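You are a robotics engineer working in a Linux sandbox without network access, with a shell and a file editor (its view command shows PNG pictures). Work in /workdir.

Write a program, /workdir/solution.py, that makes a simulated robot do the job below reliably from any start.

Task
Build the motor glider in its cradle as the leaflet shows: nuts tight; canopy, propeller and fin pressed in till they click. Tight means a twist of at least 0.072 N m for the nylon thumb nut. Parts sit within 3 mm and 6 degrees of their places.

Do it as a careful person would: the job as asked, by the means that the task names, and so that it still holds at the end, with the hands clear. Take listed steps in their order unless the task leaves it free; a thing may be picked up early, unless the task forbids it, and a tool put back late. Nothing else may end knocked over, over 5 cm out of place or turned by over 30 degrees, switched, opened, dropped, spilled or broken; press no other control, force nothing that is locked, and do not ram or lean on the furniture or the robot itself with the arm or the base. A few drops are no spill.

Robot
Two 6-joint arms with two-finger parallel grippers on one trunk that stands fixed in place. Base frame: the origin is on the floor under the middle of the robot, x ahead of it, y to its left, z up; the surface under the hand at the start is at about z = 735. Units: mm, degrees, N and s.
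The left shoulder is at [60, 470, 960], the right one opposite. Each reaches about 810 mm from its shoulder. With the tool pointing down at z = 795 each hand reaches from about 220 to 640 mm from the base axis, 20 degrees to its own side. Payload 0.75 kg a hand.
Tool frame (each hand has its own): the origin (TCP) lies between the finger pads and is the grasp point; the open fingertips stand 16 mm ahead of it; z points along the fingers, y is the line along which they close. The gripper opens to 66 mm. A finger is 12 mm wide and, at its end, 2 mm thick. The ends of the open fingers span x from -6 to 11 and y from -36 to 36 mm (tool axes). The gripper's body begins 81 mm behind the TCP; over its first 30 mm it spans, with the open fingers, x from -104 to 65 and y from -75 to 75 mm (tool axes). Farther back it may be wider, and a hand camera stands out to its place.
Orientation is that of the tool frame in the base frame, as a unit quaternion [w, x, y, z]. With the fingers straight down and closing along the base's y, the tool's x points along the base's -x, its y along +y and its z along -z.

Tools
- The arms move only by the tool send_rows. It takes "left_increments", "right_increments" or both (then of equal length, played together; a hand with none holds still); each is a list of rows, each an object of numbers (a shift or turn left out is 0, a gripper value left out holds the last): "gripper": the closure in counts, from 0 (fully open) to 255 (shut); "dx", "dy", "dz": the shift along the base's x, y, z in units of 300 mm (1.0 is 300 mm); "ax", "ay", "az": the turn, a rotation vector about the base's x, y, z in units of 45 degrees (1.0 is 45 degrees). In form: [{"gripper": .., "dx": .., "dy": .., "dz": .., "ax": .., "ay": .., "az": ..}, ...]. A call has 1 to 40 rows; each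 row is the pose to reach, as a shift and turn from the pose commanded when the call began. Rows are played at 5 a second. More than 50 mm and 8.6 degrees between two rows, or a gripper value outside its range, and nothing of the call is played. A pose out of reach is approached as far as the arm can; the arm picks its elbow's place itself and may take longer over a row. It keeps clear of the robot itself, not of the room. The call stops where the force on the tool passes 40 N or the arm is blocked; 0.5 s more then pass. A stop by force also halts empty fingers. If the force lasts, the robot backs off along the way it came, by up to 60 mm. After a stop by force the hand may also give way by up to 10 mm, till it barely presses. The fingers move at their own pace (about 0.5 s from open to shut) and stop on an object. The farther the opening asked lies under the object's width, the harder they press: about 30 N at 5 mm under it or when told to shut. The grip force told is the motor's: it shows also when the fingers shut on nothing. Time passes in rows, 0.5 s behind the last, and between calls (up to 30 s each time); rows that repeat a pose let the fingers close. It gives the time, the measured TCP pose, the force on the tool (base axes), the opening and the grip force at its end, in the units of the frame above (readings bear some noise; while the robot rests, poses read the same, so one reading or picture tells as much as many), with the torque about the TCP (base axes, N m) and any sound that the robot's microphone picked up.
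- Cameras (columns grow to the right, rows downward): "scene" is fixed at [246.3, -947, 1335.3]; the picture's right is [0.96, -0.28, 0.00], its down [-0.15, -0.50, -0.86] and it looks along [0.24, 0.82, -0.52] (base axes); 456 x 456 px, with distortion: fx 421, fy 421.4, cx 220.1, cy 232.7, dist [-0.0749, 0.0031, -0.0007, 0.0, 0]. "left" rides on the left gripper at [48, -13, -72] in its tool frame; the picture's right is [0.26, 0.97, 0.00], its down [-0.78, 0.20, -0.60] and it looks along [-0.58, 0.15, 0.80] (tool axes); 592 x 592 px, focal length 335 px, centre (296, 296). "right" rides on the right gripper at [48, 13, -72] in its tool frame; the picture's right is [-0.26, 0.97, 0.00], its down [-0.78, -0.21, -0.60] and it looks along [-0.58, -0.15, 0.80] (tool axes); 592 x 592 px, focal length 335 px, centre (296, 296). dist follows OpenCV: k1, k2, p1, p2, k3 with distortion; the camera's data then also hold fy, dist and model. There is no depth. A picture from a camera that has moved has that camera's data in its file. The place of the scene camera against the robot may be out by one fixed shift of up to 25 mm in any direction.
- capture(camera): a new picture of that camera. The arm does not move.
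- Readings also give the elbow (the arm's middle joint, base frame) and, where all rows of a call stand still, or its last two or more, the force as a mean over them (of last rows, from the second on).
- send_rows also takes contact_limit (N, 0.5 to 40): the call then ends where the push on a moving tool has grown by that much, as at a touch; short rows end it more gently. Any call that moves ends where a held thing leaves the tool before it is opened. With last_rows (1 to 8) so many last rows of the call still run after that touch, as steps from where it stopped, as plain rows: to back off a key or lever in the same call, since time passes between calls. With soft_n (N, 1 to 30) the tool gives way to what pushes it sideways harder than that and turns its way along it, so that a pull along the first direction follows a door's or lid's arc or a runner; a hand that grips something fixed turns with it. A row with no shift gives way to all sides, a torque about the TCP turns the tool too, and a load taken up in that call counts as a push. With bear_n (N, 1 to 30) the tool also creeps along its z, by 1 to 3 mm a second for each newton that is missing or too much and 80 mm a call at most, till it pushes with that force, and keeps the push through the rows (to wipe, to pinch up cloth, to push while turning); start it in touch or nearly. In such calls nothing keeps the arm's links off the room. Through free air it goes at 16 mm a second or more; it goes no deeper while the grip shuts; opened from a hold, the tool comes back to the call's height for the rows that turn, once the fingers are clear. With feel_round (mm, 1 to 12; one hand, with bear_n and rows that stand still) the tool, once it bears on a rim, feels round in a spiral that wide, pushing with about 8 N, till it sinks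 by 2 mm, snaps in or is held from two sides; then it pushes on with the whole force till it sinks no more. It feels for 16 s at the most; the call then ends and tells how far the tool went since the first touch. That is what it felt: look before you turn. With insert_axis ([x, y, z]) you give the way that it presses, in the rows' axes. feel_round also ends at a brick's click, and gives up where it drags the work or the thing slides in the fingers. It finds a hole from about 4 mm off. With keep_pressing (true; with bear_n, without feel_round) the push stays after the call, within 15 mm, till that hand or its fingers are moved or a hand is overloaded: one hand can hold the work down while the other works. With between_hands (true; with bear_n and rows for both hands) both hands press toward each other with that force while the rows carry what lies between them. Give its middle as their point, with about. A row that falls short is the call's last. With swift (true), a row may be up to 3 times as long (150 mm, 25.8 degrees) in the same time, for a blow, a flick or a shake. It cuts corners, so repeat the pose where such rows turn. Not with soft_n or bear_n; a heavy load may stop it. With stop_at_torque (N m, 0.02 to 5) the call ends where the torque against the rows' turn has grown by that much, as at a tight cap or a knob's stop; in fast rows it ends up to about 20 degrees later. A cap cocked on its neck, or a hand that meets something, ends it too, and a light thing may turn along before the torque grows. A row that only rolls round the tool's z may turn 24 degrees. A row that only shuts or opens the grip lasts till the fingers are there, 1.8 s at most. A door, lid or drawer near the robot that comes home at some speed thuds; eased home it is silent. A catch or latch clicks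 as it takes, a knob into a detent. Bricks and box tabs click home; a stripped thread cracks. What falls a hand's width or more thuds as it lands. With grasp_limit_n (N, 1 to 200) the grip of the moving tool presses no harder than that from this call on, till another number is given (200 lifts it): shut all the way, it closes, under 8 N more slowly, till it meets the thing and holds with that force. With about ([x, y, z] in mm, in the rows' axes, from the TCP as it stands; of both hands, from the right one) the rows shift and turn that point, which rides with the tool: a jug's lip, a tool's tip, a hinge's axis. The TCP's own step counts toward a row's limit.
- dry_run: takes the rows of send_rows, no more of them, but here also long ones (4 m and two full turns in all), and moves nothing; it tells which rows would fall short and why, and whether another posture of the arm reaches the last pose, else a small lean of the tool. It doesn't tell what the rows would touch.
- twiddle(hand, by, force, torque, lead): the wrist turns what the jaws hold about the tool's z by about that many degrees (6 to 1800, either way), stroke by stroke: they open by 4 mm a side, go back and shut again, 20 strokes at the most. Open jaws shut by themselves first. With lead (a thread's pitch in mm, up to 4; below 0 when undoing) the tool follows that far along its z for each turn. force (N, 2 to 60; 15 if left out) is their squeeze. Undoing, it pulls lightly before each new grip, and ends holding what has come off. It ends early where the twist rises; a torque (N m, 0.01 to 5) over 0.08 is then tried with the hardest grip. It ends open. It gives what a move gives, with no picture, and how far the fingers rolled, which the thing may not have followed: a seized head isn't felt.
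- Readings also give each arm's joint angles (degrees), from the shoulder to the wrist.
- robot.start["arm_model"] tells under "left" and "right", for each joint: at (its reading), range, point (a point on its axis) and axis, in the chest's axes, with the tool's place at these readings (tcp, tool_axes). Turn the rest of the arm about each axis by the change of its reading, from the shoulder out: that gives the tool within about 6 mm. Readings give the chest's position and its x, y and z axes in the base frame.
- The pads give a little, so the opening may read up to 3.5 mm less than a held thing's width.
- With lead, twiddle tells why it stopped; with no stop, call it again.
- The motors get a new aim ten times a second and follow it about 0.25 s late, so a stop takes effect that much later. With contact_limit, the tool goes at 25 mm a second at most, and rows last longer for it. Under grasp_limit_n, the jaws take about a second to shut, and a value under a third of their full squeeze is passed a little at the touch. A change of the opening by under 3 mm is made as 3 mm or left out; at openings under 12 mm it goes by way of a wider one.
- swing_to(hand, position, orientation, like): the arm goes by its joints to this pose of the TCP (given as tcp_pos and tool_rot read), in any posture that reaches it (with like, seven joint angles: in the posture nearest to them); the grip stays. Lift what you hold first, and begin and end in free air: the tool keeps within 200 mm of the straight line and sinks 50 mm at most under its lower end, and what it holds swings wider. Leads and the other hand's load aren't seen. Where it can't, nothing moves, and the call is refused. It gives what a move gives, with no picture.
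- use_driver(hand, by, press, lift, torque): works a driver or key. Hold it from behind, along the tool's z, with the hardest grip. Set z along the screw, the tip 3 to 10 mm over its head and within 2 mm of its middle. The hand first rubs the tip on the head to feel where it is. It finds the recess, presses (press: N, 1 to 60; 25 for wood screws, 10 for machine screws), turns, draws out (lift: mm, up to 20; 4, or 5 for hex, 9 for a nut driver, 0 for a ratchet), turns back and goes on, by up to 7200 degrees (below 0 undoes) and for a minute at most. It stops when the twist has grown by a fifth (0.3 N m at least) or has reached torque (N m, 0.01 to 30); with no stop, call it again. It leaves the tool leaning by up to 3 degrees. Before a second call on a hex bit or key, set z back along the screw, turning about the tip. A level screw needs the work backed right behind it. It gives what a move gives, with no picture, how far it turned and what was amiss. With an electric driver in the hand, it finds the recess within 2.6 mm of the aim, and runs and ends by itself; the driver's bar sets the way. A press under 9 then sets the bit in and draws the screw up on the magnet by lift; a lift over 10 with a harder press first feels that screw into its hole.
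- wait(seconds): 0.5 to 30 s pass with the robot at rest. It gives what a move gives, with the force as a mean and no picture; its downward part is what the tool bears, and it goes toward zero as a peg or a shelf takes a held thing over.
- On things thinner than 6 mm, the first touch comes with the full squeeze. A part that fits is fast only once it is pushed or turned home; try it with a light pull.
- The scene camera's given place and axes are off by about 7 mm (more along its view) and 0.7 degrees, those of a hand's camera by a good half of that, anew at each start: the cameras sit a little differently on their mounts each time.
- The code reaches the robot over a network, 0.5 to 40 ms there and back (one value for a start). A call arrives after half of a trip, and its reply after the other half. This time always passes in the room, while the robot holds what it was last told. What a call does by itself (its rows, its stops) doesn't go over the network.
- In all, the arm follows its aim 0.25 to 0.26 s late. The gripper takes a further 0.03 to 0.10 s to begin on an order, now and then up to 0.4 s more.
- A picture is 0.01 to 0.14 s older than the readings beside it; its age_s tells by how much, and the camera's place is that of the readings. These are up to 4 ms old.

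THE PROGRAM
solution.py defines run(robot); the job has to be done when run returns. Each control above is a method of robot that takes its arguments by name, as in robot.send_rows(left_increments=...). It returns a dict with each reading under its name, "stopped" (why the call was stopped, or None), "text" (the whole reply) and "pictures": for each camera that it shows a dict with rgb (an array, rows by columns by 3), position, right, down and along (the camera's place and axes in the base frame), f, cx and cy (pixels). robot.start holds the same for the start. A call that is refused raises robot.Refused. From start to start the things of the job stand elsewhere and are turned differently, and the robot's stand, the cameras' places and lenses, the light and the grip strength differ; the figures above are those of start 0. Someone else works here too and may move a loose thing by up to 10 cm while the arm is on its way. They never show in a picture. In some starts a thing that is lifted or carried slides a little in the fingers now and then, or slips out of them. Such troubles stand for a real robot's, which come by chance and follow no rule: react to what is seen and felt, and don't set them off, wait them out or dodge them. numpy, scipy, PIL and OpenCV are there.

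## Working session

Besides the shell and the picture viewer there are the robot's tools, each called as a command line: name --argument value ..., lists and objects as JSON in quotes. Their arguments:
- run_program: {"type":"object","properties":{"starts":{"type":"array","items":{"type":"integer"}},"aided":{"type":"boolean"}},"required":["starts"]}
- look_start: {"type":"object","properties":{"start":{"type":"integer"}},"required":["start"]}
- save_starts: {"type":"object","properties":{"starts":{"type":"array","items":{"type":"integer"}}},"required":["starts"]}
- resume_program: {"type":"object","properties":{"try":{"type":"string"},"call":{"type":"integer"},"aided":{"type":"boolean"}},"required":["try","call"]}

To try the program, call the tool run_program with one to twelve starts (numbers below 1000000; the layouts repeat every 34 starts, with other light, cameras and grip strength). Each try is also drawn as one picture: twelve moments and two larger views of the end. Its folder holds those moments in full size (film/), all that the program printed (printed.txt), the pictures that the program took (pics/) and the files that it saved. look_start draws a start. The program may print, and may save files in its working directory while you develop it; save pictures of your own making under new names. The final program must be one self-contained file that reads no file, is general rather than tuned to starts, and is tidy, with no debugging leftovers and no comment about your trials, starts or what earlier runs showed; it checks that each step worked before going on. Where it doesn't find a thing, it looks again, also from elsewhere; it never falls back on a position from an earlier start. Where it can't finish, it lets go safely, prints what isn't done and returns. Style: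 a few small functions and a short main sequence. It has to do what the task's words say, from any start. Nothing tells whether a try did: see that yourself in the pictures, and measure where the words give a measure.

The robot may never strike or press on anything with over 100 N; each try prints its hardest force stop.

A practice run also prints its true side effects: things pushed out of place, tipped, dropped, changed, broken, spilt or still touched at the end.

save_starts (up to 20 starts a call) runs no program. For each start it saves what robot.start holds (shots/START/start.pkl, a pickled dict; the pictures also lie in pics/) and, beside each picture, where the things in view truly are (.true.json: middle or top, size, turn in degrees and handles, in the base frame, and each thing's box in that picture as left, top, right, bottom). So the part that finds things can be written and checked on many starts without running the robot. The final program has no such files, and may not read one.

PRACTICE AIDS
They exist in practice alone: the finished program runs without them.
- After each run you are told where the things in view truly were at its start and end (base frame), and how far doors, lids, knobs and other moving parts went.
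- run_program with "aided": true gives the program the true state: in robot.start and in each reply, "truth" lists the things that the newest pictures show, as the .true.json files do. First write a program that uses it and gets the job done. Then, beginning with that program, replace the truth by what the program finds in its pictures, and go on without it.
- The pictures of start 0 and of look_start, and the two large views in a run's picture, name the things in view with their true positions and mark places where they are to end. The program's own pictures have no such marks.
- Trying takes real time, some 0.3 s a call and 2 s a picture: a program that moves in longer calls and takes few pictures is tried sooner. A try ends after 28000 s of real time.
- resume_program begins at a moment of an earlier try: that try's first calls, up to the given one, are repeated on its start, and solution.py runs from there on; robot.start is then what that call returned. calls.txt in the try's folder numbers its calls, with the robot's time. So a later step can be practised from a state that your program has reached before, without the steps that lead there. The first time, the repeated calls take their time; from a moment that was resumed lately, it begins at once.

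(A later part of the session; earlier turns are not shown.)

```bash
cd /workdir; ls; wc -l src/*.py dev/*.py
```

```text
dev
pics
runs
shots
solution.py
src
start0
   196 src/a_geom.py
   103 src/b_model.py
   181 src/c_view.py
   198 src/d_arm.py
    62 src/e_kit.py
   129 src/f_plan.py
    91 src/h_job.py
    35 dev/arm0.py
    27 dev/ba.py
    42 dev/base0.py
    29 dev/cal_f.py
    27 dev/cal_fus.py
    79 dev/cal_parts.py
    32 dev/col.py
    70 dev/dv.py
    18 dev/em.py
    33 dev/em2.py
    23 dev/fr.py
    10 dev/fr2.py
    23 dev/ft.py
    69 dev/grid0.py
    68 dev/harness.py
    36 dev/kin.py
    23 dev/ld.py
    17 dev/m7.py
    38 dev/meas.py
    17 dev/mkviews.py
    14 dev/mont.py
    15 dev/mv.py
    16 dev/sag.py
    37 dev/sim.py
    15 dev/t1.py
    16 dev/t2.py
     8 dev/t3.py
    12 dev/t4.py
    21 dev/t5.py
     5 dev/t6.py
    13 dev/t_grid.py
    16 dev/why.py
    28 dev/x1.py
    15 dev/x2.py
    11 dev/zoom.py
  1918 total
```

```bash
cd /workdir; cat src/a_geom.py src/b_model.py
```

```text
"""Builds the motor glider in its cradle.

All places are in the board's frame: the origin is the middle of the board's top, x points away from the robot, y toward
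the glider's nose and z up. Units are mm, degrees and N. The hand cameras find their own place from the board's grid,
which calibrates each arm as it works; parts are measured by fitting their outlines to the pictures.
"""
import itertools

import cv2
import numpy as np
from numpy.linalg import inv, norm
from scipy.spatial import ConvexHull

X, Y, Z = np.eye(3)
HOOKS = []  #DEV
def note(*a): [h(*a) for h in HOOKS]  #DEV


class Trouble(Exception):
    """A step did not work out."""


# ---------------------------------------------------------------- geometry

def rot(vector):
    """Rotation matrix of a rotation vector in degrees."""
    return cv2.Rodrigues(np.radians(np.asarray(vector, float)))[0]


def rotvec(matrix):
    return np.degrees(cv2.Rodrigues(np.ascontiguousarray(matrix[:3, :3]))[0].ravel())


def pose(place=(0, 0, 0), turn=(0, 0, 0)):
    """4 x 4 pose from a place and a rotation vector or matrix."""
    result = np.eye(4)
    result[:3, :3] = turn if np.ndim(turn) == 2 else rot(turn)
    result[:3, 3] = place
    return result


def apply(frame, points):
    return np.asarray(points, float) @ frame[:3, :3].T + frame[:3, 3]


def moved(frame, step, about=None):
    """The frame shifted by step[:3] and turned by step[3:] (if given) about a point, both in the outer axes."""
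    about = frame[:3, 3] if about is None else np.asarray(about, float)
    turn = rot(step[3:]) if len(step) > 3 else np.eye(3)
    return pose(about + step[:3] + turn @ (frame[:3, 3] - about), turn @ frame[:3, :3])


def between(start, end, about=None):
    """The step with which moved() takes start to end."""
    about = start[:3, 3] if about is None else np.asarray(about, float)
    change = end @ inv(start)
    return np.r_[apply(change, about) - about, rotvec(change)]


def unit(vectors):
    return vectors / np.maximum(norm(vectors, axis=-1, keepdims=True), 1e-12)


def heading(frame):
    return np.degrees(np.arctan2(frame[1, 0], frame[0, 0]))


def angle(a, b):
    return np.degrees(np.arccos(np.clip(unit(a) @ unit(b), -1, 1)))


class Solid:
    """A convex body. Its tint tells how its colour stands out from what is round it (None: its outline isn't used)."""

    def __init__(self, points, tint=None):
        hull = ConvexHull(np.asarray(points, float))
        normals = hull.equations[:, :3]
        pairs = [(i, j) for i, row in enumerate(hull.neighbors) for j in row if j > i and normals[i] @ normals[j] < 0.999999]
        self.tint = tint
        self.points = hull.points[hull.vertices]
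        self.faces = hull.points[hull.simplices]
        walls = np.c_[np.r_[np.eye(3), -np.eye(3)], np.r_[-hull.max_bound, hull.min_bound]]
        self.planes = np.unique(np.r_[hull.equations, walls].round(5), axis=0)
        self.ends = np.array([hull.points[np.intersect1d(*hull.simplices[list(pair)])] for pair in pairs])
        self.sides = normals[np.array(pairs)]
        self.middle = (self.points.min(0) + self.points.max(0)) / 2
        self.radius = norm(self.points - self.middle, axis=1).max()

    def hit(self, eye, rays):
        """How far along each unit ray from the eye the body begins (inf where the ray misses it)."""
        result = np.full(len(rays), np.inf)
        near = norm(np.cross(rays, self.middle - eye), axis=1) < self.radius
        slope = rays[near] @ self.planes[:, :3].T + 1e-12
        reach = -(self.planes[:, :3] @ eye + self.planes[:, 3]) / slope
        enter, leave = np.where(slope < 0, reach, 0).max(1), np.where(slope > 0, reach, np.inf).min(1)
        result[near] = np.where(enter < leave, enter, np.inf)
        return result

    def distance(self, points):
        """A lower bound of each point's distance from the body, negative inside."""
        return (points @ self.planes[:, :3].T + self.planes[:, 3]).max(1)

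    def outline(self, eye):
        """The edges that bound the body as seen from the eye, each running with the body on its left."""
        facing = np.einsum('ijk,ik->ij', self.sides, eye - self.ends[:, 0]) > 0
        ends = self.ends[facing[:, 0] != facing[:, 1]]
        left = np.cross(ends[:, 1] - ends[:, 0], self.points.mean(0) - ends[:, 0])
        return np.where((np.sum(left * (eye - ends[:, 0]), 1) > 0)[:, None, None], ends, ends[:, ::-1])


class Mark:
    """A flat patch or opening on a surface; its corners run anticlockwise as seen from outside."""

    def __init__(self, corners, tint, sides=None):
        corners = np.asarray(corners, float)
        self.corners, self.tint, self.sides = corners, tint, sides
        self.normal = unit(np.cross(corners, np.roll(corners, -1, 0)).sum(0))
        self.ends = np.stack([corners, np.roll(corners, -1, 0)], 1)[slice(None) if sides is None else list(sides)]

    def at(self, frame):
        return Mark(apply(frame, self.corners), self.tint, self.sides)

    def outline(self, eye):
        return self.ends[unit(eye - self.ends.mean(1)) @ self.normal > 0.15]


class Shape:
    """Solids and marks in one frame."""

    def __init__(self, solids, marks=()):
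        self.solids, self.marks = list(solids), list(marks)
        self.points = np.vstack([solid.points for solid in self.solids])
        self.low, self.high = self.points.min(0), self.points.max(0)
        self.middle = (self.low + self.high) / 2

    def cloud(self, spacing):
        """Points all over the solids' surfaces."""
        patches = [self.points]
        for face in np.vstack([solid.faces for solid in self.solids]):
            count = int(norm(face - np.roll(face, 1, 0), axis=1).max() / spacing) + 1
            a, b = np.triu_indices(count + 1)
            patches.append(np.c_[a, b - a, count - b] @ face / count)
        points = np.vstack(patches)
        return np.r_[self.points, points[np.unique((points / spacing).round(), axis=0, return_index=True)[1]]]

    def distance(self, points, slack):
        """The least room between the shape and points with a slack round each; more than 25 mm is told as 25."""
        near = np.all((points > self.low - 30) & (points < self.high + 30), 1)
        points, slack = points[near], slack[near]
        return min((solid.distance(points) - slack).min(initial=25.0) for solid in self.solids) if near.any() else 25.0


def spread(*deviations):
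    return np.diag(np.square(np.array(deviations, float)))


def turned(covariance, frame):
    """A covariance of steps along the frame's own axes, for steps along the outer ones."""
    axes = np.kron(np.eye(2), frame[:3, :3])
    return axes @ covariance @ axes.T


def corners(xs, ys, zs):
    return np.array(list(itertools.product(xs, ys, zs)), float)


def bevelled(length, width, height, bevel):
    """Corners of a box that stands on the origin, with its edges cut back."""
    half = np.array([length, width, height]) / 2
    return np.vstack([corners(*[(-s, s) for s in half - bevel * (1 - axis)]) for axis in np.eye(3)]) + half * Z


def ring(radius, x, y, z, count=20):
    turns = np.arange(count) * 2 * np.pi / count
    return np.c_[x + radius * np.cos(turns), y + radius * np.sin(turns), np.full(count, z)]


def rectangle(x, y, z, size_x, size_y):
    return np.array([(-1, -1, 0), (1, -1, 0), (1, 1, 0), (-1, 1, 0)]) * (size_x / 2, size_y / 2, 0) + (x, y, z)


def mirrored(points, axis):
    points = np.asarray(points, float)
    return np.vstack([points, points * (1 - 2 * axis)])


def lathe(profile, count):
    """Points of a body turned about y, from (y, radius) pairs."""
    return np.vstack([ring(radius, 0, 0, y, count) for y, radius in profile])[:, [0, 2, 1]]


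def oval(y, half_width, low, high, roundness, turns):
    """A cross-section between a box (roundness 0) and an ellipse (1), at the given angles."""
    sides = np.c_[np.cos(np.radians(turns)), np.sin(np.radians(turns))].round(9)
    across, up = (np.sign(sides) * np.abs(sides) ** roundness).T
    return np.c_[half_width * across, np.full(len(up), y), (high + low + (high - low) * up) / 2]
from a_geom import *  #DEV


# ---------------------------------------------------------------- the kit and the hand
# Each part is drawn as it sits in the finished glider: y toward the nose, z up.

DARK, WHITE, PALE = (-0.33, -0.33, -0.33), (0.8, 0.3, -0.1), (1.0, 0.0, -0.6)
RED, YELLOW, BLUE, ORANGE = (1.0, -0.7, -0.5), (0.6, 0.4, -1.0), (-0.7, -0.5, 0.4), (1.0, -0.2, -0.8)
BOARD_HALF, BOARD_THICKNESS = np.array([195.0, 450.0]), 12.0
GRID = (np.array([-172.27, -123.05, -73.89, -24.84, 24.79, 73.93, 123.11, 172.23]),
        np.array([-422.16, -372.39, -322.61, -272.72, -223.09, -174.15, -124.38, -74.62, -24.89,
                  24.98, 74.73, 124.45, 174.16, 223.79, 272.82, 322.55, 372.27, 422.07]))
DECK, STUDS, STUD_TOP, WING_TOP = 64.0, (50.0, 6.0), 100.0, 89.0
PINCH = np.array([4.2, 0.0, 14.6])


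def cylinder(radius, y, low, high, tint=None, count=10):
    return Solid(np.r_[ring(radius, 0, y, low, count), ring(radius, 0, y, high, count)], tint)


def fuselage_shape():
    stations = [(170, 22, 38), (-20, 22.1, 38), (-142.4, 11.1, 44), (-207, 9.1, 46)]
    sections = [np.r_[corners((-w, w), [y], (DECK, keel + 8)), corners((8 - w, w - 8), [y], [keel])] for y, w, keel in stations]
    turns = np.arange(0, 360, 22.5)
    nose = np.r_[oval(170, 21.1, 37, 71.3, 0.35, turns), oval(185, 20.2, 37.2, 72.7, 0.8, turns), oval(200, 13.5, 42.5, 69.5, 1, turns)]
    saddle = np.r_[corners((-22, 22), (76.6, -22), [DECK]), corners((-20, 20), (76.6, -5), [80])]
    solids = [Solid(np.r_[a, b]) for a, b in zip(sections, sections[1:])] + [Solid(nose, RED), Solid(saddle)]
    solids += [cylinder(2, y, 80, STUD_TOP) for y in STUDS] + [cylinder(2, y, DECK, 68) for y in (-153, -199)]
    rear = [(side * w, y, DECK) for side in (-1, 1) for y, w, _ in stations[1:][::-side]]
    marks = [Mark(rectangle(0, 123.5, DECK, 44.1, 93), WHITE, (1, 2, 3)), Mark(rear, WHITE, range(5))]
    pockets = [(136, 17, 45), (96, 15, 23), (-39, 11.9, 22.9), (-71, 11.9, 22.9), (-176, 5.6, 26.8)]
    marks += [Mark(rectangle(0, y, DECK, width, length), DARK) for y, width, length in pockets]
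    return Shape(solids, marks + [Mark(oval(200, 3.2, 52.8, 59.2, 1, -turns), (-1.0, 0.5, 0.5))])


def blocks(*ranges):
    return Shape([Solid(corners(*block)) for block in ranges])


def canopy_shape():
    arches = [(46, 20.7, 10.4), (33.3, 21.5, 18.9), (5.7, 21.5, 25.3), (-25.4, 21.5, 24.3), (-46, 21.2, 18)]
    return Shape([Solid(np.vstack([oval(y, w, -h, h, 0.75, np.arange(0, 181, 15)) for y, w, h in arches]), DARK)])


def propeller_shape():
    blade = np.array([(x, 6.1 + side * sweep + skin, side * chord) for x, sweep, chord in ((12, -1.9, 3.8), (29, -1.7, 5.6), (53, -0.25, 2.2))
                      for side in (-1, 1) for skin in (-0.5, 0.5)])
    spinner = lathe([(0, 13), (16.3, 13), (24, 10.7), (30.1, 6.1), (33, 1.5)], 16)
    return Shape([Solid(spinner, WHITE), Solid(lathe([(0, 2), (-9, 2), (-12, 0.8)], 8)), Solid(blade, DARK), Solid(blade * (-1, 1, -1), DARK)])


def tailplane_shape():
    outline = mirrored([(12, 30.1), (79.7, 8.1), (85.9, -2.1), (85.9, -23.9), (77.5, -29)], X[:2])
    marks = [Mark(rectangle(0, 0, 5, 5.6, 26.8), DARK), Mark(rectangle(0, -8, 5, 124.2, 34), (0.0, 0.6, 0.4), (1, 3))]
    return Shape([Solid([(x, y, z) for x, y in outline for z in (0, 5)], PALE)], marks + [Mark(ring(2.25, 0, y, 5, 10), DARK) for y in (-23, 23)])


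def fin_shape():
    outline = [(29.7, 16), (-5.4, 77.9), (-12.1, 83.7), (-29.8, 83.7), (-36, 77.6), (-31.9, 16)]
    return Shape([Solid([(x, y, z) for y, z in outline for x in (-2.5, 2.5)], RED), Solid(corners((-2.5, 2.5), (-13, 13), (0, 16)), RED)])


def wing_shape():
    half = np.array([(16, 40.1, 2.2), (16, 33.8, 7.5), (16, 16.6, 9.5), (16, -38.2, 1.2), (16, 32.3, 0),
                     (218.7, 32.8, 15.5), (218.7, 28.5, 19.7), (218.7, 16.7, 21), (218.7, -21, 14.8), (218.7, 27.4, 14.9),
                     (231, 27.2, 16.8), (231, 15.7, 18.4), (231, -11.1, 14.6)])
    marks = [Mark(ring(2.4, 0, y, 9, 10), DARK) for y in (-22, 22)] + [Mark([(-7, 30, 9), (7, 30, 9), (0, 38, 9)], RED)]
    return Shape([Solid(corners((-16, 16), (-38, 40), (0, 9)), PALE), Solid(half, PALE), Solid(half * (-1, 1, 1), PALE)], marks)


def servo_shape():
    return Shape([Solid(bevelled(11, 22, 20, 1.3), BLUE), cylinder(4.5, -5, 20, 24), Solid(corners((-9, 9), (-7.2, -2.8), (24.3, 25.7)), WHITE)])


def nut_shape():
    body = np.vstack([ring(radius, 0, 0, z) for radius, z in ((6.7, 0), (7.75, 1), (7.75, 11), (6.7, 12))])
    return Shape([Solid(body, ORANGE)], [Mark(ring(2.2, 0, 0, z, 10)[::way], (-1.0, 0.0, 0.3)) for z, way in ((12, 1), (0, -1))])


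GROUND = blocks(((-250, 500), (-800, 800), (-60, -BOARD_THICKNESS)), ((-195, 195), (-450, 450), (-BOARD_THICKNESS, 0)))
STANDS = blocks(((-19, 49), (140, 160), (0, 56)), ((-19, 49), (-10, 10), (0, 56)), ((-5, 35), (-208, -188), (0, 46)),
                ((-5, 35), (-219, -208), (0, 59)), ((-15, 19), (369, 389), (0, 10)), ((89, 111), (-400, -370), (0, 10)))
FUSELAGE, WING = fuselage_shape(), wing_shape()
FUSELAGE_HOME, WING_HOME = pose((15, 0, 0)), pose((-114, 0, 12), (0, 0, 90))
LANDMARKS = Shape([Solid(apply(home, solid.points), solid.tint) for shape, home in ((FUSELAGE, FUSELAGE_HOME), (WING, WING_HOME)) for solid in shape.solids],
                  [Mark(rectangle(0, 0, 0, 384, 894), (-1.0, -0.1, 0.9))] + [mark.at(FUSELAGE_HOME) for mark in FUSELAGE.marks[:2]])
FINGER = (np.array([(-0.8, 0, 15), (-0.8, 1.6, 15), (9.2, 0, 14.3), (9.2, 1.6, 14.3),
                    (-19.1, 5, -36.9), (-19.1, 25.2, -36.9), (20, 5, -39.6), (20, 25.2, -39.6)]),
          np.r_[corners((-21, 19), (5, 26), [-33]), corners((-27, 25), (5, 27), (-41, -55)), corners((-22, 19), (6, 27), [-81])])
PALM = Shape(blocks(((-24, 24), (-75, 75), (-115, -81)), ((24, 50), (-24, 24), (-100, -86)), ((-106, -24), (-26, 26), (-150, -100)),
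                    ((-32, 32), (-36, 36), (-230, -115))).solids
             + [Solid([(x, y, z) for x, z in ((56, -72), (67, -83), (57, -95), (45, -84)) for y in (-26, 26)])])
FINGER_CLOUD, PALM_CLOUD = np.r_[Shape([Solid(FINGER[0])]).cloud(2.5), Shape([Solid(FINGER[1])]).cloud(6)], PALM.cloud(8)


def fingers(gap):
    return Shape([Solid((piece + gap / 2 * Y) * (1, side, 1), tint) for side in (-1, 1) for piece, tint in zip(FINGER, (DARK, None))])


def hand_cloud(gap):
    """Points over the hand in the tool's frame, and the room that each needs beyond the fingertips'."""
    points = np.r_[mirrored(FINGER_CLOUD + gap / 2 * Y, Y), PALM_CLOUD]
    return points, np.clip(-points[:, 2] / 12, 0, 6)
```

```bash
cd /workdir; cat src/c_view.py src/d_arm.py
```

```text
from b_model import *  #DEV


# ---------------------------------------------------------------- pictures

class View:
    """A picture with the pose of its camera and the things that may hide others in it."""

    def __init__(self, picture, camera):
        self.rgb = cv2.GaussianBlur(picture['rgb'].astype('f4'), (0, 0), 0.7)
        self.focal, self.centre = picture['f'], np.array([picture['cx'], picture['cy']]) - 0.5
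        self.size = self.rgb.shape[0]
        self.camera = camera

    def project(self, points):
        local = apply(inv(self.camera), points)
        return local[..., :2] / np.maximum(local[..., 2:], 1.0) * self.focal + self.centre

    def rays(self, pixels):
        return unit(np.c_[(pixels - self.centre) / self.focal, np.ones(len(pixels))]) @ self.camera[:3, :3].T

    def on_level(self, pixels, height):
        rays = self.rays(np.atleast_2d(pixels))
        return self.camera[:3, 3] + rays * ((height - self.camera[2, 3]) / np.minimum(rays[:, 2:], -1e-3))

    def inside(self, pixels, margin):
        return np.all((pixels > margin) & (pixels < self.size - 1 - margin), -1)

    def colours(self, pixels):
        return cv2.remap(self.rgb, pixels.astype('f4'), None, cv2.INTER_LINEAR, borderMode=cv2.BORDER_REPLICATE)

    def depths(self, pixels, shape, frame):
        """For each solid of the shape, how far away it is behind each pixel."""
        eye, rays = apply(inv(frame), self.camera[:3, 3]), self.rays(pixels) @ frame[:3, :3]
        return np.array([solid.hit(eye, rays) for solid in shape.solids])

    def across(self, points, tangents):
        """Pixels of edge points, and the unit steps in the picture that lead outward across the edge."""
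        pixels = self.project(points)
        along = unit(self.project(points + 0.1 * tangents) - pixels)
        return pixels, np.c_[-along[:, 1], along[:, 0]]

    def samples(self, shape, frame, others, spacing=4.0):
        """Points on the shape's edges that are in plain sight, in its own frame, with their tangents and tints."""
        eye, found = apply(inv(frame), self.camera[:3, 3]), [np.zeros((0, 11))]
        for index, item in enumerate(shape.solids + shape.marks):
            for a, b in item.outline(eye) if item.tint is not None else ():
                count = int(min(norm(np.subtract(*self.project(apply(frame, (a, b))))) / spacing + 0.6, 150))
                shares = (np.arange(count)[:, None] + 0.5) / max(count, 1)
                found.append(np.c_[a + shares * (b - a), np.tile(np.r_[unit(b - a), item.tint, index, norm(b - a)], (count, 1))])
        found = np.vstack(found)
        found = found[self.inside(self.project(apply(frame, found[:, :3])), 4) & (apply(inv(self.camera) @ frame, found[:, :3])[:, 2] > 5)]
        pixels, outward = self.across(apply(frame, found[:, :3]), found[:, 3:6] @ frame[:3, :3].T)
        away, owner = norm(found[:, :3] - eye, axis=1), found[:, 9].astype(int)
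        keep = self.depths(pixels, shape, frame).min(0) > away - 1.5
        beyond = self.depths(pixels + 2 * outward, shape, frame)
        for index, solid in enumerate(shape.solids):
            alike = [i for i, other in enumerate(shape.solids) if other.tint == solid.tint or other.tint is None]
            keep &= (owner != index) | np.isinf(beyond[alike].min(0))
        for (other, place), side in itertools.product(others, (-3, 3)):
            keep &= self.depths(pixels + side * outward, other, place).min(0) > away - 0.5
        return found[keep, :3], found[keep, 3:6], found[keep, 6:9]

    def edges(self, pixels, outward, tints, reach):
        """Along each outward step, where the best edge of the right tint lies (nan where there is none)."""
        steps, along = np.arange(-reach - 3, reach + 3.1, 0.5), outward[:, ::-1] * (1, -1)
        lines = pixels[:, None] + steps[:, None] * outward[:, None]
        colours = sum(self.colours(lines + side * along[:, None]) for side in (-1.2, 0, 1.2)) / 3
        logs = np.log(colours + 12)
        contrast = np.einsum('ijk,ik->ij', logs[:, 2:-10] - logs[:, 10:-2], tints)
        slope = norm(colours[:, 6:-4] - colours[:, 4:-6], axis=2)
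        before, here, after = slope[:, :-2], slope[:, 1:-1], slope[:, 2:]
        offsets = steps[6:-6]
        score = np.where((here >= before) & (here > after) & (here > 4) & (contrast > 0.1), np.minimum(contrast, 0.7), 0)
        score *= np.exp(-(offsets / reach) ** 2)
        rows, best = np.arange(len(pixels)), score.argmax(1)
        before, here, after = before[rows, best], here[rows, best], after[rows, best]
        exact = offsets[best] + 0.25 * (after - before) / np.maximum(2 * here - before - after, 1e-6)
        return np.where(score[rows, best] > 0, exact, np.nan)

    def fit(self, shape, frame, doubt, others=(), reaches=(8, 4, 2), about=None):
        """Moves a shape from a guessed pose until its edges lie on the picture's.

        doubt is the guess's covariance for a step about the given point. Returns the pose, its covariance, the number
        of edge points that agree and the number that should be in sight.
        """
        about, guess = frame[:3, 3] if about is None else about, frame
        prior = weight = inv(doubt)
        agree = np.zeros(0, bool)
        for reach in reaches:
            points, tangents, tints = self.samples(shape, frame, others)
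            if len(points) < 6:
                return guess, doubt, 0, len(points)
            pixels, outward = self.across(apply(frame, points), tangents @ frame[:3, :3].T)
            offsets = self.edges(pixels, outward, tints, reach)
            seen = np.isfinite(offsets)
            targets = pixels + outward * np.nan_to_num(offsets)[:, None]
            for scale in np.maximum(reach * np.array([1, 0.5, 0.35, 0.25]), 0.6):
                world, done = apply(frame, points), between(guess, frame, about)
                pixels, local = self.project(world), apply(inv(self.camera), world)
                miss = np.sum((pixels - targets) * outward, 1)
                pull = np.c_[outward, -np.sum(outward * local[:, :2], 1) / local[:, 2]] * self.focal / local[:, 2:] @ self.camera[:3, :3].T
                slopes = np.c_[pull, np.radians(np.cross(world - about - done[:3], pull))]
                trust = seen / (1 + (miss / scale) ** 2) ** 2 / max(reach / 2, 1) ** 2
                weight = slopes.T @ (slopes * trust[:, None]) + prior
                frame = moved(frame, -np.linalg.solve(weight, slopes.T @ (trust * miss) + prior @ done), about + done[:3])
            agree = seen & (np.abs(miss) < 1.2)
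        return frame, inv(weight), int(agree.sum()), len(agree)

    def board_mask(self):
        red, green, blue = np.moveaxis(cv2.GaussianBlur(self.rgb, (0, 0), 1.0) + 2, 2, 0)
        return (blue > 1.25 * red) & (blue < 3.4 * red) & (green > 1.1 * red) & (blue > 1.08 * green) & (blue < 1.85 * green) & (blue > 40)

    def grid_lines(self):
        """Pixels on the middle of the board's thin pale lines, and the lines' directions there."""
        mask = cv2.erode(self.board_mask().astype('u1'), np.ones((9, 9), 'u1')) > 0
        if mask.sum() < 500:
            return np.zeros((0, 2)), np.zeros((0, 2))
        smooth = cv2.GaussianBlur(np.log(self.rgb[..., 0] + self.rgb[..., 1] + 10), (0, 0), 1.2)
        dx, dy = cv2.Sobel(smooth, -1, 1, 0) / 8, cv2.Sobel(smooth, -1, 0, 1) / 8
        xx, xy, yy = [cv2.GaussianBlur(cv2.Sobel(a, -1, i, 1 - i) / 8, (0, 0), 0.6) for a, i in ((dx, 1), (dx, 0), (dy, 0))]
        strength = np.hypot((xx - yy) / 2, xy)
        crest = np.maximum(strength - (xx + yy) / 2, 0) * mask
        cos2, sin2, total = [cv2.GaussianBlur(a * crest, (0, 0), 3) for a in ((yy - xx) / 2, -xy, strength)]
        nx, ny = np.cos(np.arctan2(sin2, cos2) / 2), np.sin(np.arctan2(sin2, cos2) / 2)
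        bend = xx * nx * nx + 2 * xy * nx * ny + yy * ny * ny
        shift = -(dx * nx + dy * ny) / np.minimum(bend, -1e-6)
        on = mask & (bend < -3.5 * np.median(np.abs(bend[mask]))) & (np.abs(shift) < 0.55) & (np.hypot(cos2, sin2) > 0.7 * total)
        _, labels, boxes, _ = cv2.connectedComponentsWithStats(cv2.dilate(on.astype('u1'), np.ones((3, 3), 'u1')))
        on &= (np.hypot(boxes[:, 2], boxes[:, 3]) > 14)[labels]
        return np.argwhere(on)[:, ::-1] + shift[on][:, None] * np.c_[nx[on], ny[on]], np.c_[-ny[on], nx[on]]

    def find_board(self, doubt, hand):
        """Corrects a camera pose that is far off by the outlines of the board and the big things on it.

        Returns the pose's covariance, or None where they don't fit.
        """
        sparse = np.argwhere(np.ones((self.size // 10,) * 2))[:, ::-1] * 10
        sparse = sparse[(self.rays(sparse)[:, 2] < -0.4) & (self.rgb[sparse[:, 1], sparse[:, 0]].max(1) > 60)]
        votes, spots = np.where(self.board_mask()[sparse[:, 1], sparse[:, 0]], 1, -0.5), self.on_level(sparse, 0)
        shifts, eye, tries = np.arange(-250, 251, 5), self.camera[:3, 3], []
        for turn in range(-12, 13, 4):
            turned_spots = (spots - eye) @ rot(turn * Z).T + eye
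            on_x, on_y = [1.0 * (np.abs(turned_spots[:, i] + shifts[:, None]) < BOARD_HALF[i]) for i in (0, 1)]
            scores = on_x * votes @ on_y.T
            i, j = np.unravel_index(scores.argmax(), scores.shape)
            tries.append((scores[i, j], np.array([shifts[i], shifts[j], 0, 0, 0, turn])))
        fits, step = [], max(tries, key=lambda entry: entry[0])[1]
        below = apply(inv(moved(self.camera, step)), np.r_[eye[:2] + step[:2], 0])
        for tilt in ((0, 0), (3, 3), (3, -3), (-3, 3), (-3, -3)):
            camera = moved(self.camera, step)
            camera = moved(camera, np.r_[0, 0, 0, tilt, 0], apply(camera, below))
            frame, sure, agree, expected = self.fit(LANDMARKS, self.camera @ inv(camera), doubt, [hand], (32, 20, 12, 6, 3, 2), eye)
            fits.append((agree, expected, frame, sure))
        agree, expected, frame, sure = max(fits, key=lambda entry: entry[0])
        self.camera = inv(frame) @ self.camera
        return 4 * sure + spread(1, 1, 1, 0.2, 0.2, 0.2) if agree > max(150, 0.55 * expected) else None

    def fit_grid(self, doubt):
        """Refines the camera's pose from the grid; returns the weight of that measurement, or None if there is none."""
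        pixels, directions = self.grid_lines()
        steep = self.rays(pixels)[:, 2] < -0.3
        pixels, directions, guess = pixels[steep], directions[steep], self.camera
        if len(pixels) < 100:
            return None
        planes = unit(np.cross(self.rays(pixels), self.rays(pixels + directions)))
        axes = (np.abs(planes[:, 1]) < np.abs(planes[:, 0])).astype(int)
        straight = np.abs(planes[np.arange(len(axes)), axes]) < 0.12
        pixels, along = pixels[straight], np.eye(3)[axes[straight]]
        for scale in (8, 5, 3, 2, 1, 1, 0.6, 0.6):
            rays, spots = self.rays(pixels), self.on_level(pixels, 0)
            for i, lines in enumerate(GRID):
                spots[:, i] = np.where(along[:, i], spots[:, i], lines[np.abs(spots[:, i, None] - lines).argmin(1)])
            planes = np.cross(spots - self.camera[:3, 3], along)
            gain = self.focal / norm((planes @ self.camera[:3, :3])[:, :2], axis=1) / (rays @ self.camera[:3, 2])
            miss = gain * np.sum(planes * rays, 1)
            slopes = gain[:, None] * np.c_[np.cross(rays, along), np.radians(np.cross(rays, planes))]
            weighted = slopes.T / (1 + (miss / scale) ** 2) ** 2 / 4
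            self.camera = moved(self.camera, -np.linalg.solve(weighted @ slopes + inv(doubt) / 4, weighted @ miss + inv(doubt) / 4 @ between(guess, self.camera)))
        agree = np.abs(miss) < 1.2
        return weighted @ slopes + inv(doubt) / 4 if agree.sum() > 80 and agree.mean() > 0.6 else None
from c_view import *  #DEV


# ---------------------------------------------------------------- the arms

UPPER_ARM, FOREARM, HAND = np.array([59.55, 0.0, 300.0]), 300.0, 199.8
LOWEST, HIGHEST = np.array([-120, -90, 27, -150, 12, -166]), np.array([120, 66, 160, 150, 120, 166])
STICTION = np.array([0.23, 0.42, 0.3, 0.07, 0.07, 0.07])
STIFFNESS = np.radians([43, 265, 227, 78, 37, 10.4]) * 1000
SCATTER = spread(0.3, 0.3, 0.3, 0.15, 0.15, 0.15)


def tool_for(joints):
    """The tool's pose, from the shoulder."""
    upper = rot(joints[0] * Z) @ rot(joints[1] * Y)
    fore = upper @ rot(joints[2] * Y)
    hand = fore @ rot(joints[3] * Z) @ rot(joints[4] * Y) @ rot(joints[5] * Z)
    return pose(upper @ UPPER_ARM + FOREARM * fore[:, 2] + HAND * hand[:, 2], hand)


def joints_for(tools):
    """Joint angles for one or many tool poses; out of reach the arm is stretched toward them."""
    wrist = tools[..., :3, 3] - HAND * tools[..., :3, 2]
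    (x, y, z), far, upper, crook = np.moveaxis(wrist, -1, 0), norm(wrist, axis=-1), norm(UPPER_ARM), np.arctan2(*UPPER_ARM[::2])
    waist = np.arctan2(y, x)
    shoulder = np.arctan2(np.hypot(x, y), z) - np.arccos(np.clip((far ** 2 + upper ** 2 - FOREARM ** 2) / (2 * upper * far), -1, 1)) - crook
    elbow = np.arccos(np.clip((far ** 2 - upper ** 2 - FOREARM ** 2) / (2 * upper * FOREARM), -1, 1)) + crook
    (cw, cp), (sw, sp) = np.cos([waist, shoulder + elbow])[..., None], np.sin([waist, shoulder + elbow])[..., None]
    out, side, up = cw * tools[..., 0, :3] + sw * tools[..., 1, :3], cw * tools[..., 1, :3] - sw * tools[..., 0, :3], tools[..., 2, :3]
    down, along = cp * out - sp * up, sp * out + cp * up
    return np.degrees(np.stack([waist, shoulder, elbow, np.arctan2(side[..., 2], down[..., 2]), np.arccos(np.clip(along[..., 2], -1, 1)),
                                np.arctan2(along[..., 1], -along[..., 0])], -1))


def spare(joints):
    """How far the joints are from the nearest end of their working range."""
    return np.minimum(joints - LOWEST, HIGHEST - joints).min(-1)


def slopes(function, values, about=None):
    """How the pose that a function gives changes with each of its values."""
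    here = function(values)
    return np.array([between(here, function(values + step), about) for step in 0.01 * np.eye(len(values))]).T / 0.01


def subdivided(path, shift=32.0, turn=7.0):
    """A path of joint angles in steps that move the tool by no more than these."""
    result = []
    for start, end in zip(path, path[1:]):
        tools = [tool_for(joints) for joints in np.linspace(start, end, 7)]
        steps = np.array([between(a, b) for a, b in zip(tools, tools[1:])])
        count = 6 * max(norm(steps[:, :3], axis=1).max() / shift, norm(steps[:, 3:], axis=1).max() / turn)
        result += list(np.linspace(start, end, int(count) + 2)[1:])
    return np.array(result)


def camera_of(picture):
    return pose(picture['position'], np.array([picture['right'], picture['down'], picture['along']]).T)


class Arm:
    """One arm with its hand and camera. It learns how its readings differ from where the hand truly is."""

    def __init__(self, robot, side):
        self.robot, self.side = robot, side
        self.shoulder = np.add(robot.start['chest position'], robot.start['arm_model'][side]['point'][1])
        self.errors, self.sightings = np.zeros(18), []
        self.prior = self.error_doubt = spread(40, 40, 8, 0.7, 0.7, 0.7, 0.7, 0.7, 0.7, 3, 3, 3, 1, 1, 1, 0.4, 0.4, 0.4)
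        self.read(robot.start)
        self.given_mount = inv(tool_for(self.joints)) @ pose(-self.shoulder) @ camera_of(robot.start['pictures'][side])
        self.mount, self.mount_doubt = self.given_mount, spread(4, 4, 4, 0.4, 0.4, 0.4)
        self.load, self.hold = None, None

    def read(self, reply):
        w, *axis = reply[self.side + '_tool_rot']
        turn = 2 * np.degrees(np.arctan2(norm(axis), w)) * unit(np.array(axis))
        self.joints = joints_for(pose(reply[self.side + '_tcp_pos'] - self.shoulder, turn))
        self.gap = reply[self.side + '_finger_gap']
        self.force, self.moment = np.array(reply[self.side + '_wrist_force']), np.array(reply[self.side + '_moment'])
        return reply

    def ends(self, errors):
        """What the errors put before and behind the chain of joints."""
        return pose(self.shoulder - (520, 0, 747) + errors[:3], errors[3:6]), pose(errors[12:15], errors[15:])

    def tool_at(self, joints, errors=None):
        errors = self.errors if errors is None else errors
        base, tip = self.ends(errors)
        return base @ tool_for(joints + errors[6:12]) @ tip

    def joints_at(self, tools):
        base, tip = self.ends(self.errors)
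        return joints_for(inv(base) @ tools @ inv(tip)) - self.errors[6:12]

    @property
    def tool(self):
        return self.tool_at(self.joints)

    @property
    def hand(self):
        return fingers(self.gap), self.tool

    # ------------------------------------------------------------ seeing

    def camera_slopes(self, joints):
        return slopes(lambda errors: self.tool_at(joints, errors) @ self.mount, self.errors)

    def look(self, picture=None):
        """Takes a picture, and improves the arm's calibration by what it shows of the board."""
        picture = picture or self.robot.capture(camera=self.side)['pictures'][self.side]
        self.joints = joints_for(pose(-self.shoulder) @ camera_of(picture) @ inv(self.given_mount))
        view, change = View(picture, self.tool @ self.mount), self.camera_slopes(self.joints)
        doubt = change @ self.error_doubt @ change.T + 4 * SCATTER
        if np.diag(doubt)[:3].max() > 5 ** 2 or np.diag(doubt)[3:].max() > 1.2 ** 2:
            doubt = view.find_board(doubt, (fingers(self.gap - 6), self.tool))
        weight = None if doubt is None else view.fit_grid(doubt)
        if weight is not None:
            self.sightings.append([self.joints, view.camera, inv(inv(weight) + SCATTER), change])
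            self.calibrate()
        view.camera = self.tool @ self.mount
        return view

    def calibrate(self):
        for _ in range(3):
            total, pull = inv(self.prior), inv(self.prior) @ self.errors
            for index, sighting in enumerate(self.sightings):
                joints, camera, weight, change = sighting
                if len(self.sightings) < 8:
                    change = sighting[3] = self.camera_slopes(joints)
                miss = between(camera, self.tool_at(joints) @ self.mount)
                if len(self.sightings) > 4:
                    weight = weight / (1 + miss @ weight @ miss / 20)
                total, pull = total + change.T @ weight @ change, pull + change.T @ weight @ miss
            self.error_doubt = inv(total)
            self.errors = self.errors - self.error_doubt @ pull

    def find_fingers(self, view):
        """Measures where the camera sits on the hand."""
        tool, doubt = view.camera @ inv(self.mount), self.mount_doubt
        shifts = np.sqrt(np.diag(doubt)[:2]) * corners((-0.75, 0.75), (-0.75, 0.75), [0])[:, :2]
        fits = [view.fit(fingers(self.gap), tool @ pose((*shift, 0)), turned(doubt, tool), reaches=(14, 8, 4, 2)) for shift in shifts]
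        found, doubt, agree, expected = max(fits, key=lambda fit: fit[2])
        if agree > 0.5 * expected:
            self.mount, self.mount_doubt = inv(found) @ view.camera, turned(4 * doubt, inv(tool)) + spread(0.1, 0.1, 0.2, 0.05, 0.05, 0.05)
            self.calibrate()

    # ------------------------------------------------------------ moving

    def play(self, path, gap=None, **options):
        """Goes through joint angles from where the arm is now, a little ahead of them to overcome friction."""
        lead = STICTION * np.tanh(np.diff(np.vstack([self.joints, path]), axis=0) / 0.1)
        return self.send(np.vstack([path + lead, path[-1] + lead[-1], path[-1]]), gap, **options)

    def send(self, aims, gap=None, **options):
        start = tool_for(self.joints)
        steps = [between(start, tool_for(aim)) / (300, 300, 300, 45, 45, 45) for aim in aims]
        rows = [dict(zip(('dx', 'dy', 'dz', 'ax', 'ay', 'az'), step.tolist())) for step in steps]
        for row, opening in zip(rows, np.broadcast_to(gap, len(rows)) if gap is not None else ()):
            row['gripper'] = int(np.clip((66.2 - opening) / 0.2612, 0, 255)) if opening else 255
        return self.read(self.robot.send_rows(**{self.side + '_increments': rows}, **options))

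    def follow(self, path, gap=None):
        """Goes along a path of any length through free air."""
        path = subdivided([self.joints, *path])
        while len(path):
            turns = [norm(rotvec(tool_for(joints) @ inv(tool_for(self.joints)))) for joints in path[:36]]
            count = int(np.sum(np.maximum.accumulate(turns) < 150))
            stopped = self.play(path[:count], gap)['stopped']
            if stopped and 'reach' not in stopped and 'short' not in stopped:
                raise Trouble(stopped)
            path = path[count:]
            path = subdivided([self.joints, *path], 40, 8) if len(path) else path

    def glide(self, goal, gap=None, step=10.0, **options):
        """Goes to a tool pose near by on a straight line."""
        start, change = self.tool, between(self.tool, goal)
        count = int(max(norm(change[:3]) / step, norm(change[3:]) / 5)) + 1
        path = self.joints_at(np.array([moved(start, change * share) for share in np.linspace(0, 1, count + 1)[1:]]))
        path[:, 2] = np.maximum(path[:, 2], 17)
        return self.play(path, gap, **options)

    def settle(self, goal, point, tolerance, axis=Z):
        """Corrects the tool's pose till a point that rides with it is on its mark, most exactly across an axis."""
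        rider, across = apply(inv(goal), point), np.eye(3) - np.outer(axis, axis)
        for _ in range(7):
            here = apply(self.tool, rider)
            miss = between(self.tool, goal, here)
            if norm(miss[:3]) > max(2.0, tolerance) or norm(miss[3:]) > max(1.0, tolerance / 2):
                self.glide(goal)
            elif norm(across @ miss[:3]) > tolerance:
                change = slopes(self.tool_at, self.joints, here)[:, 3:]
                turns = np.linalg.lstsq(np.r_[across @ change[:3], 0.5 * change[3:]], np.r_[across @ miss[:3], 0.5 * miss[3:]], rcond=None)[0]
                self.play((self.joints + np.r_[0, 0, 0, turns])[None])
            else:
                break

    def grip(self, gap, **options):
        self.send([self.joints], gap, **options)
```

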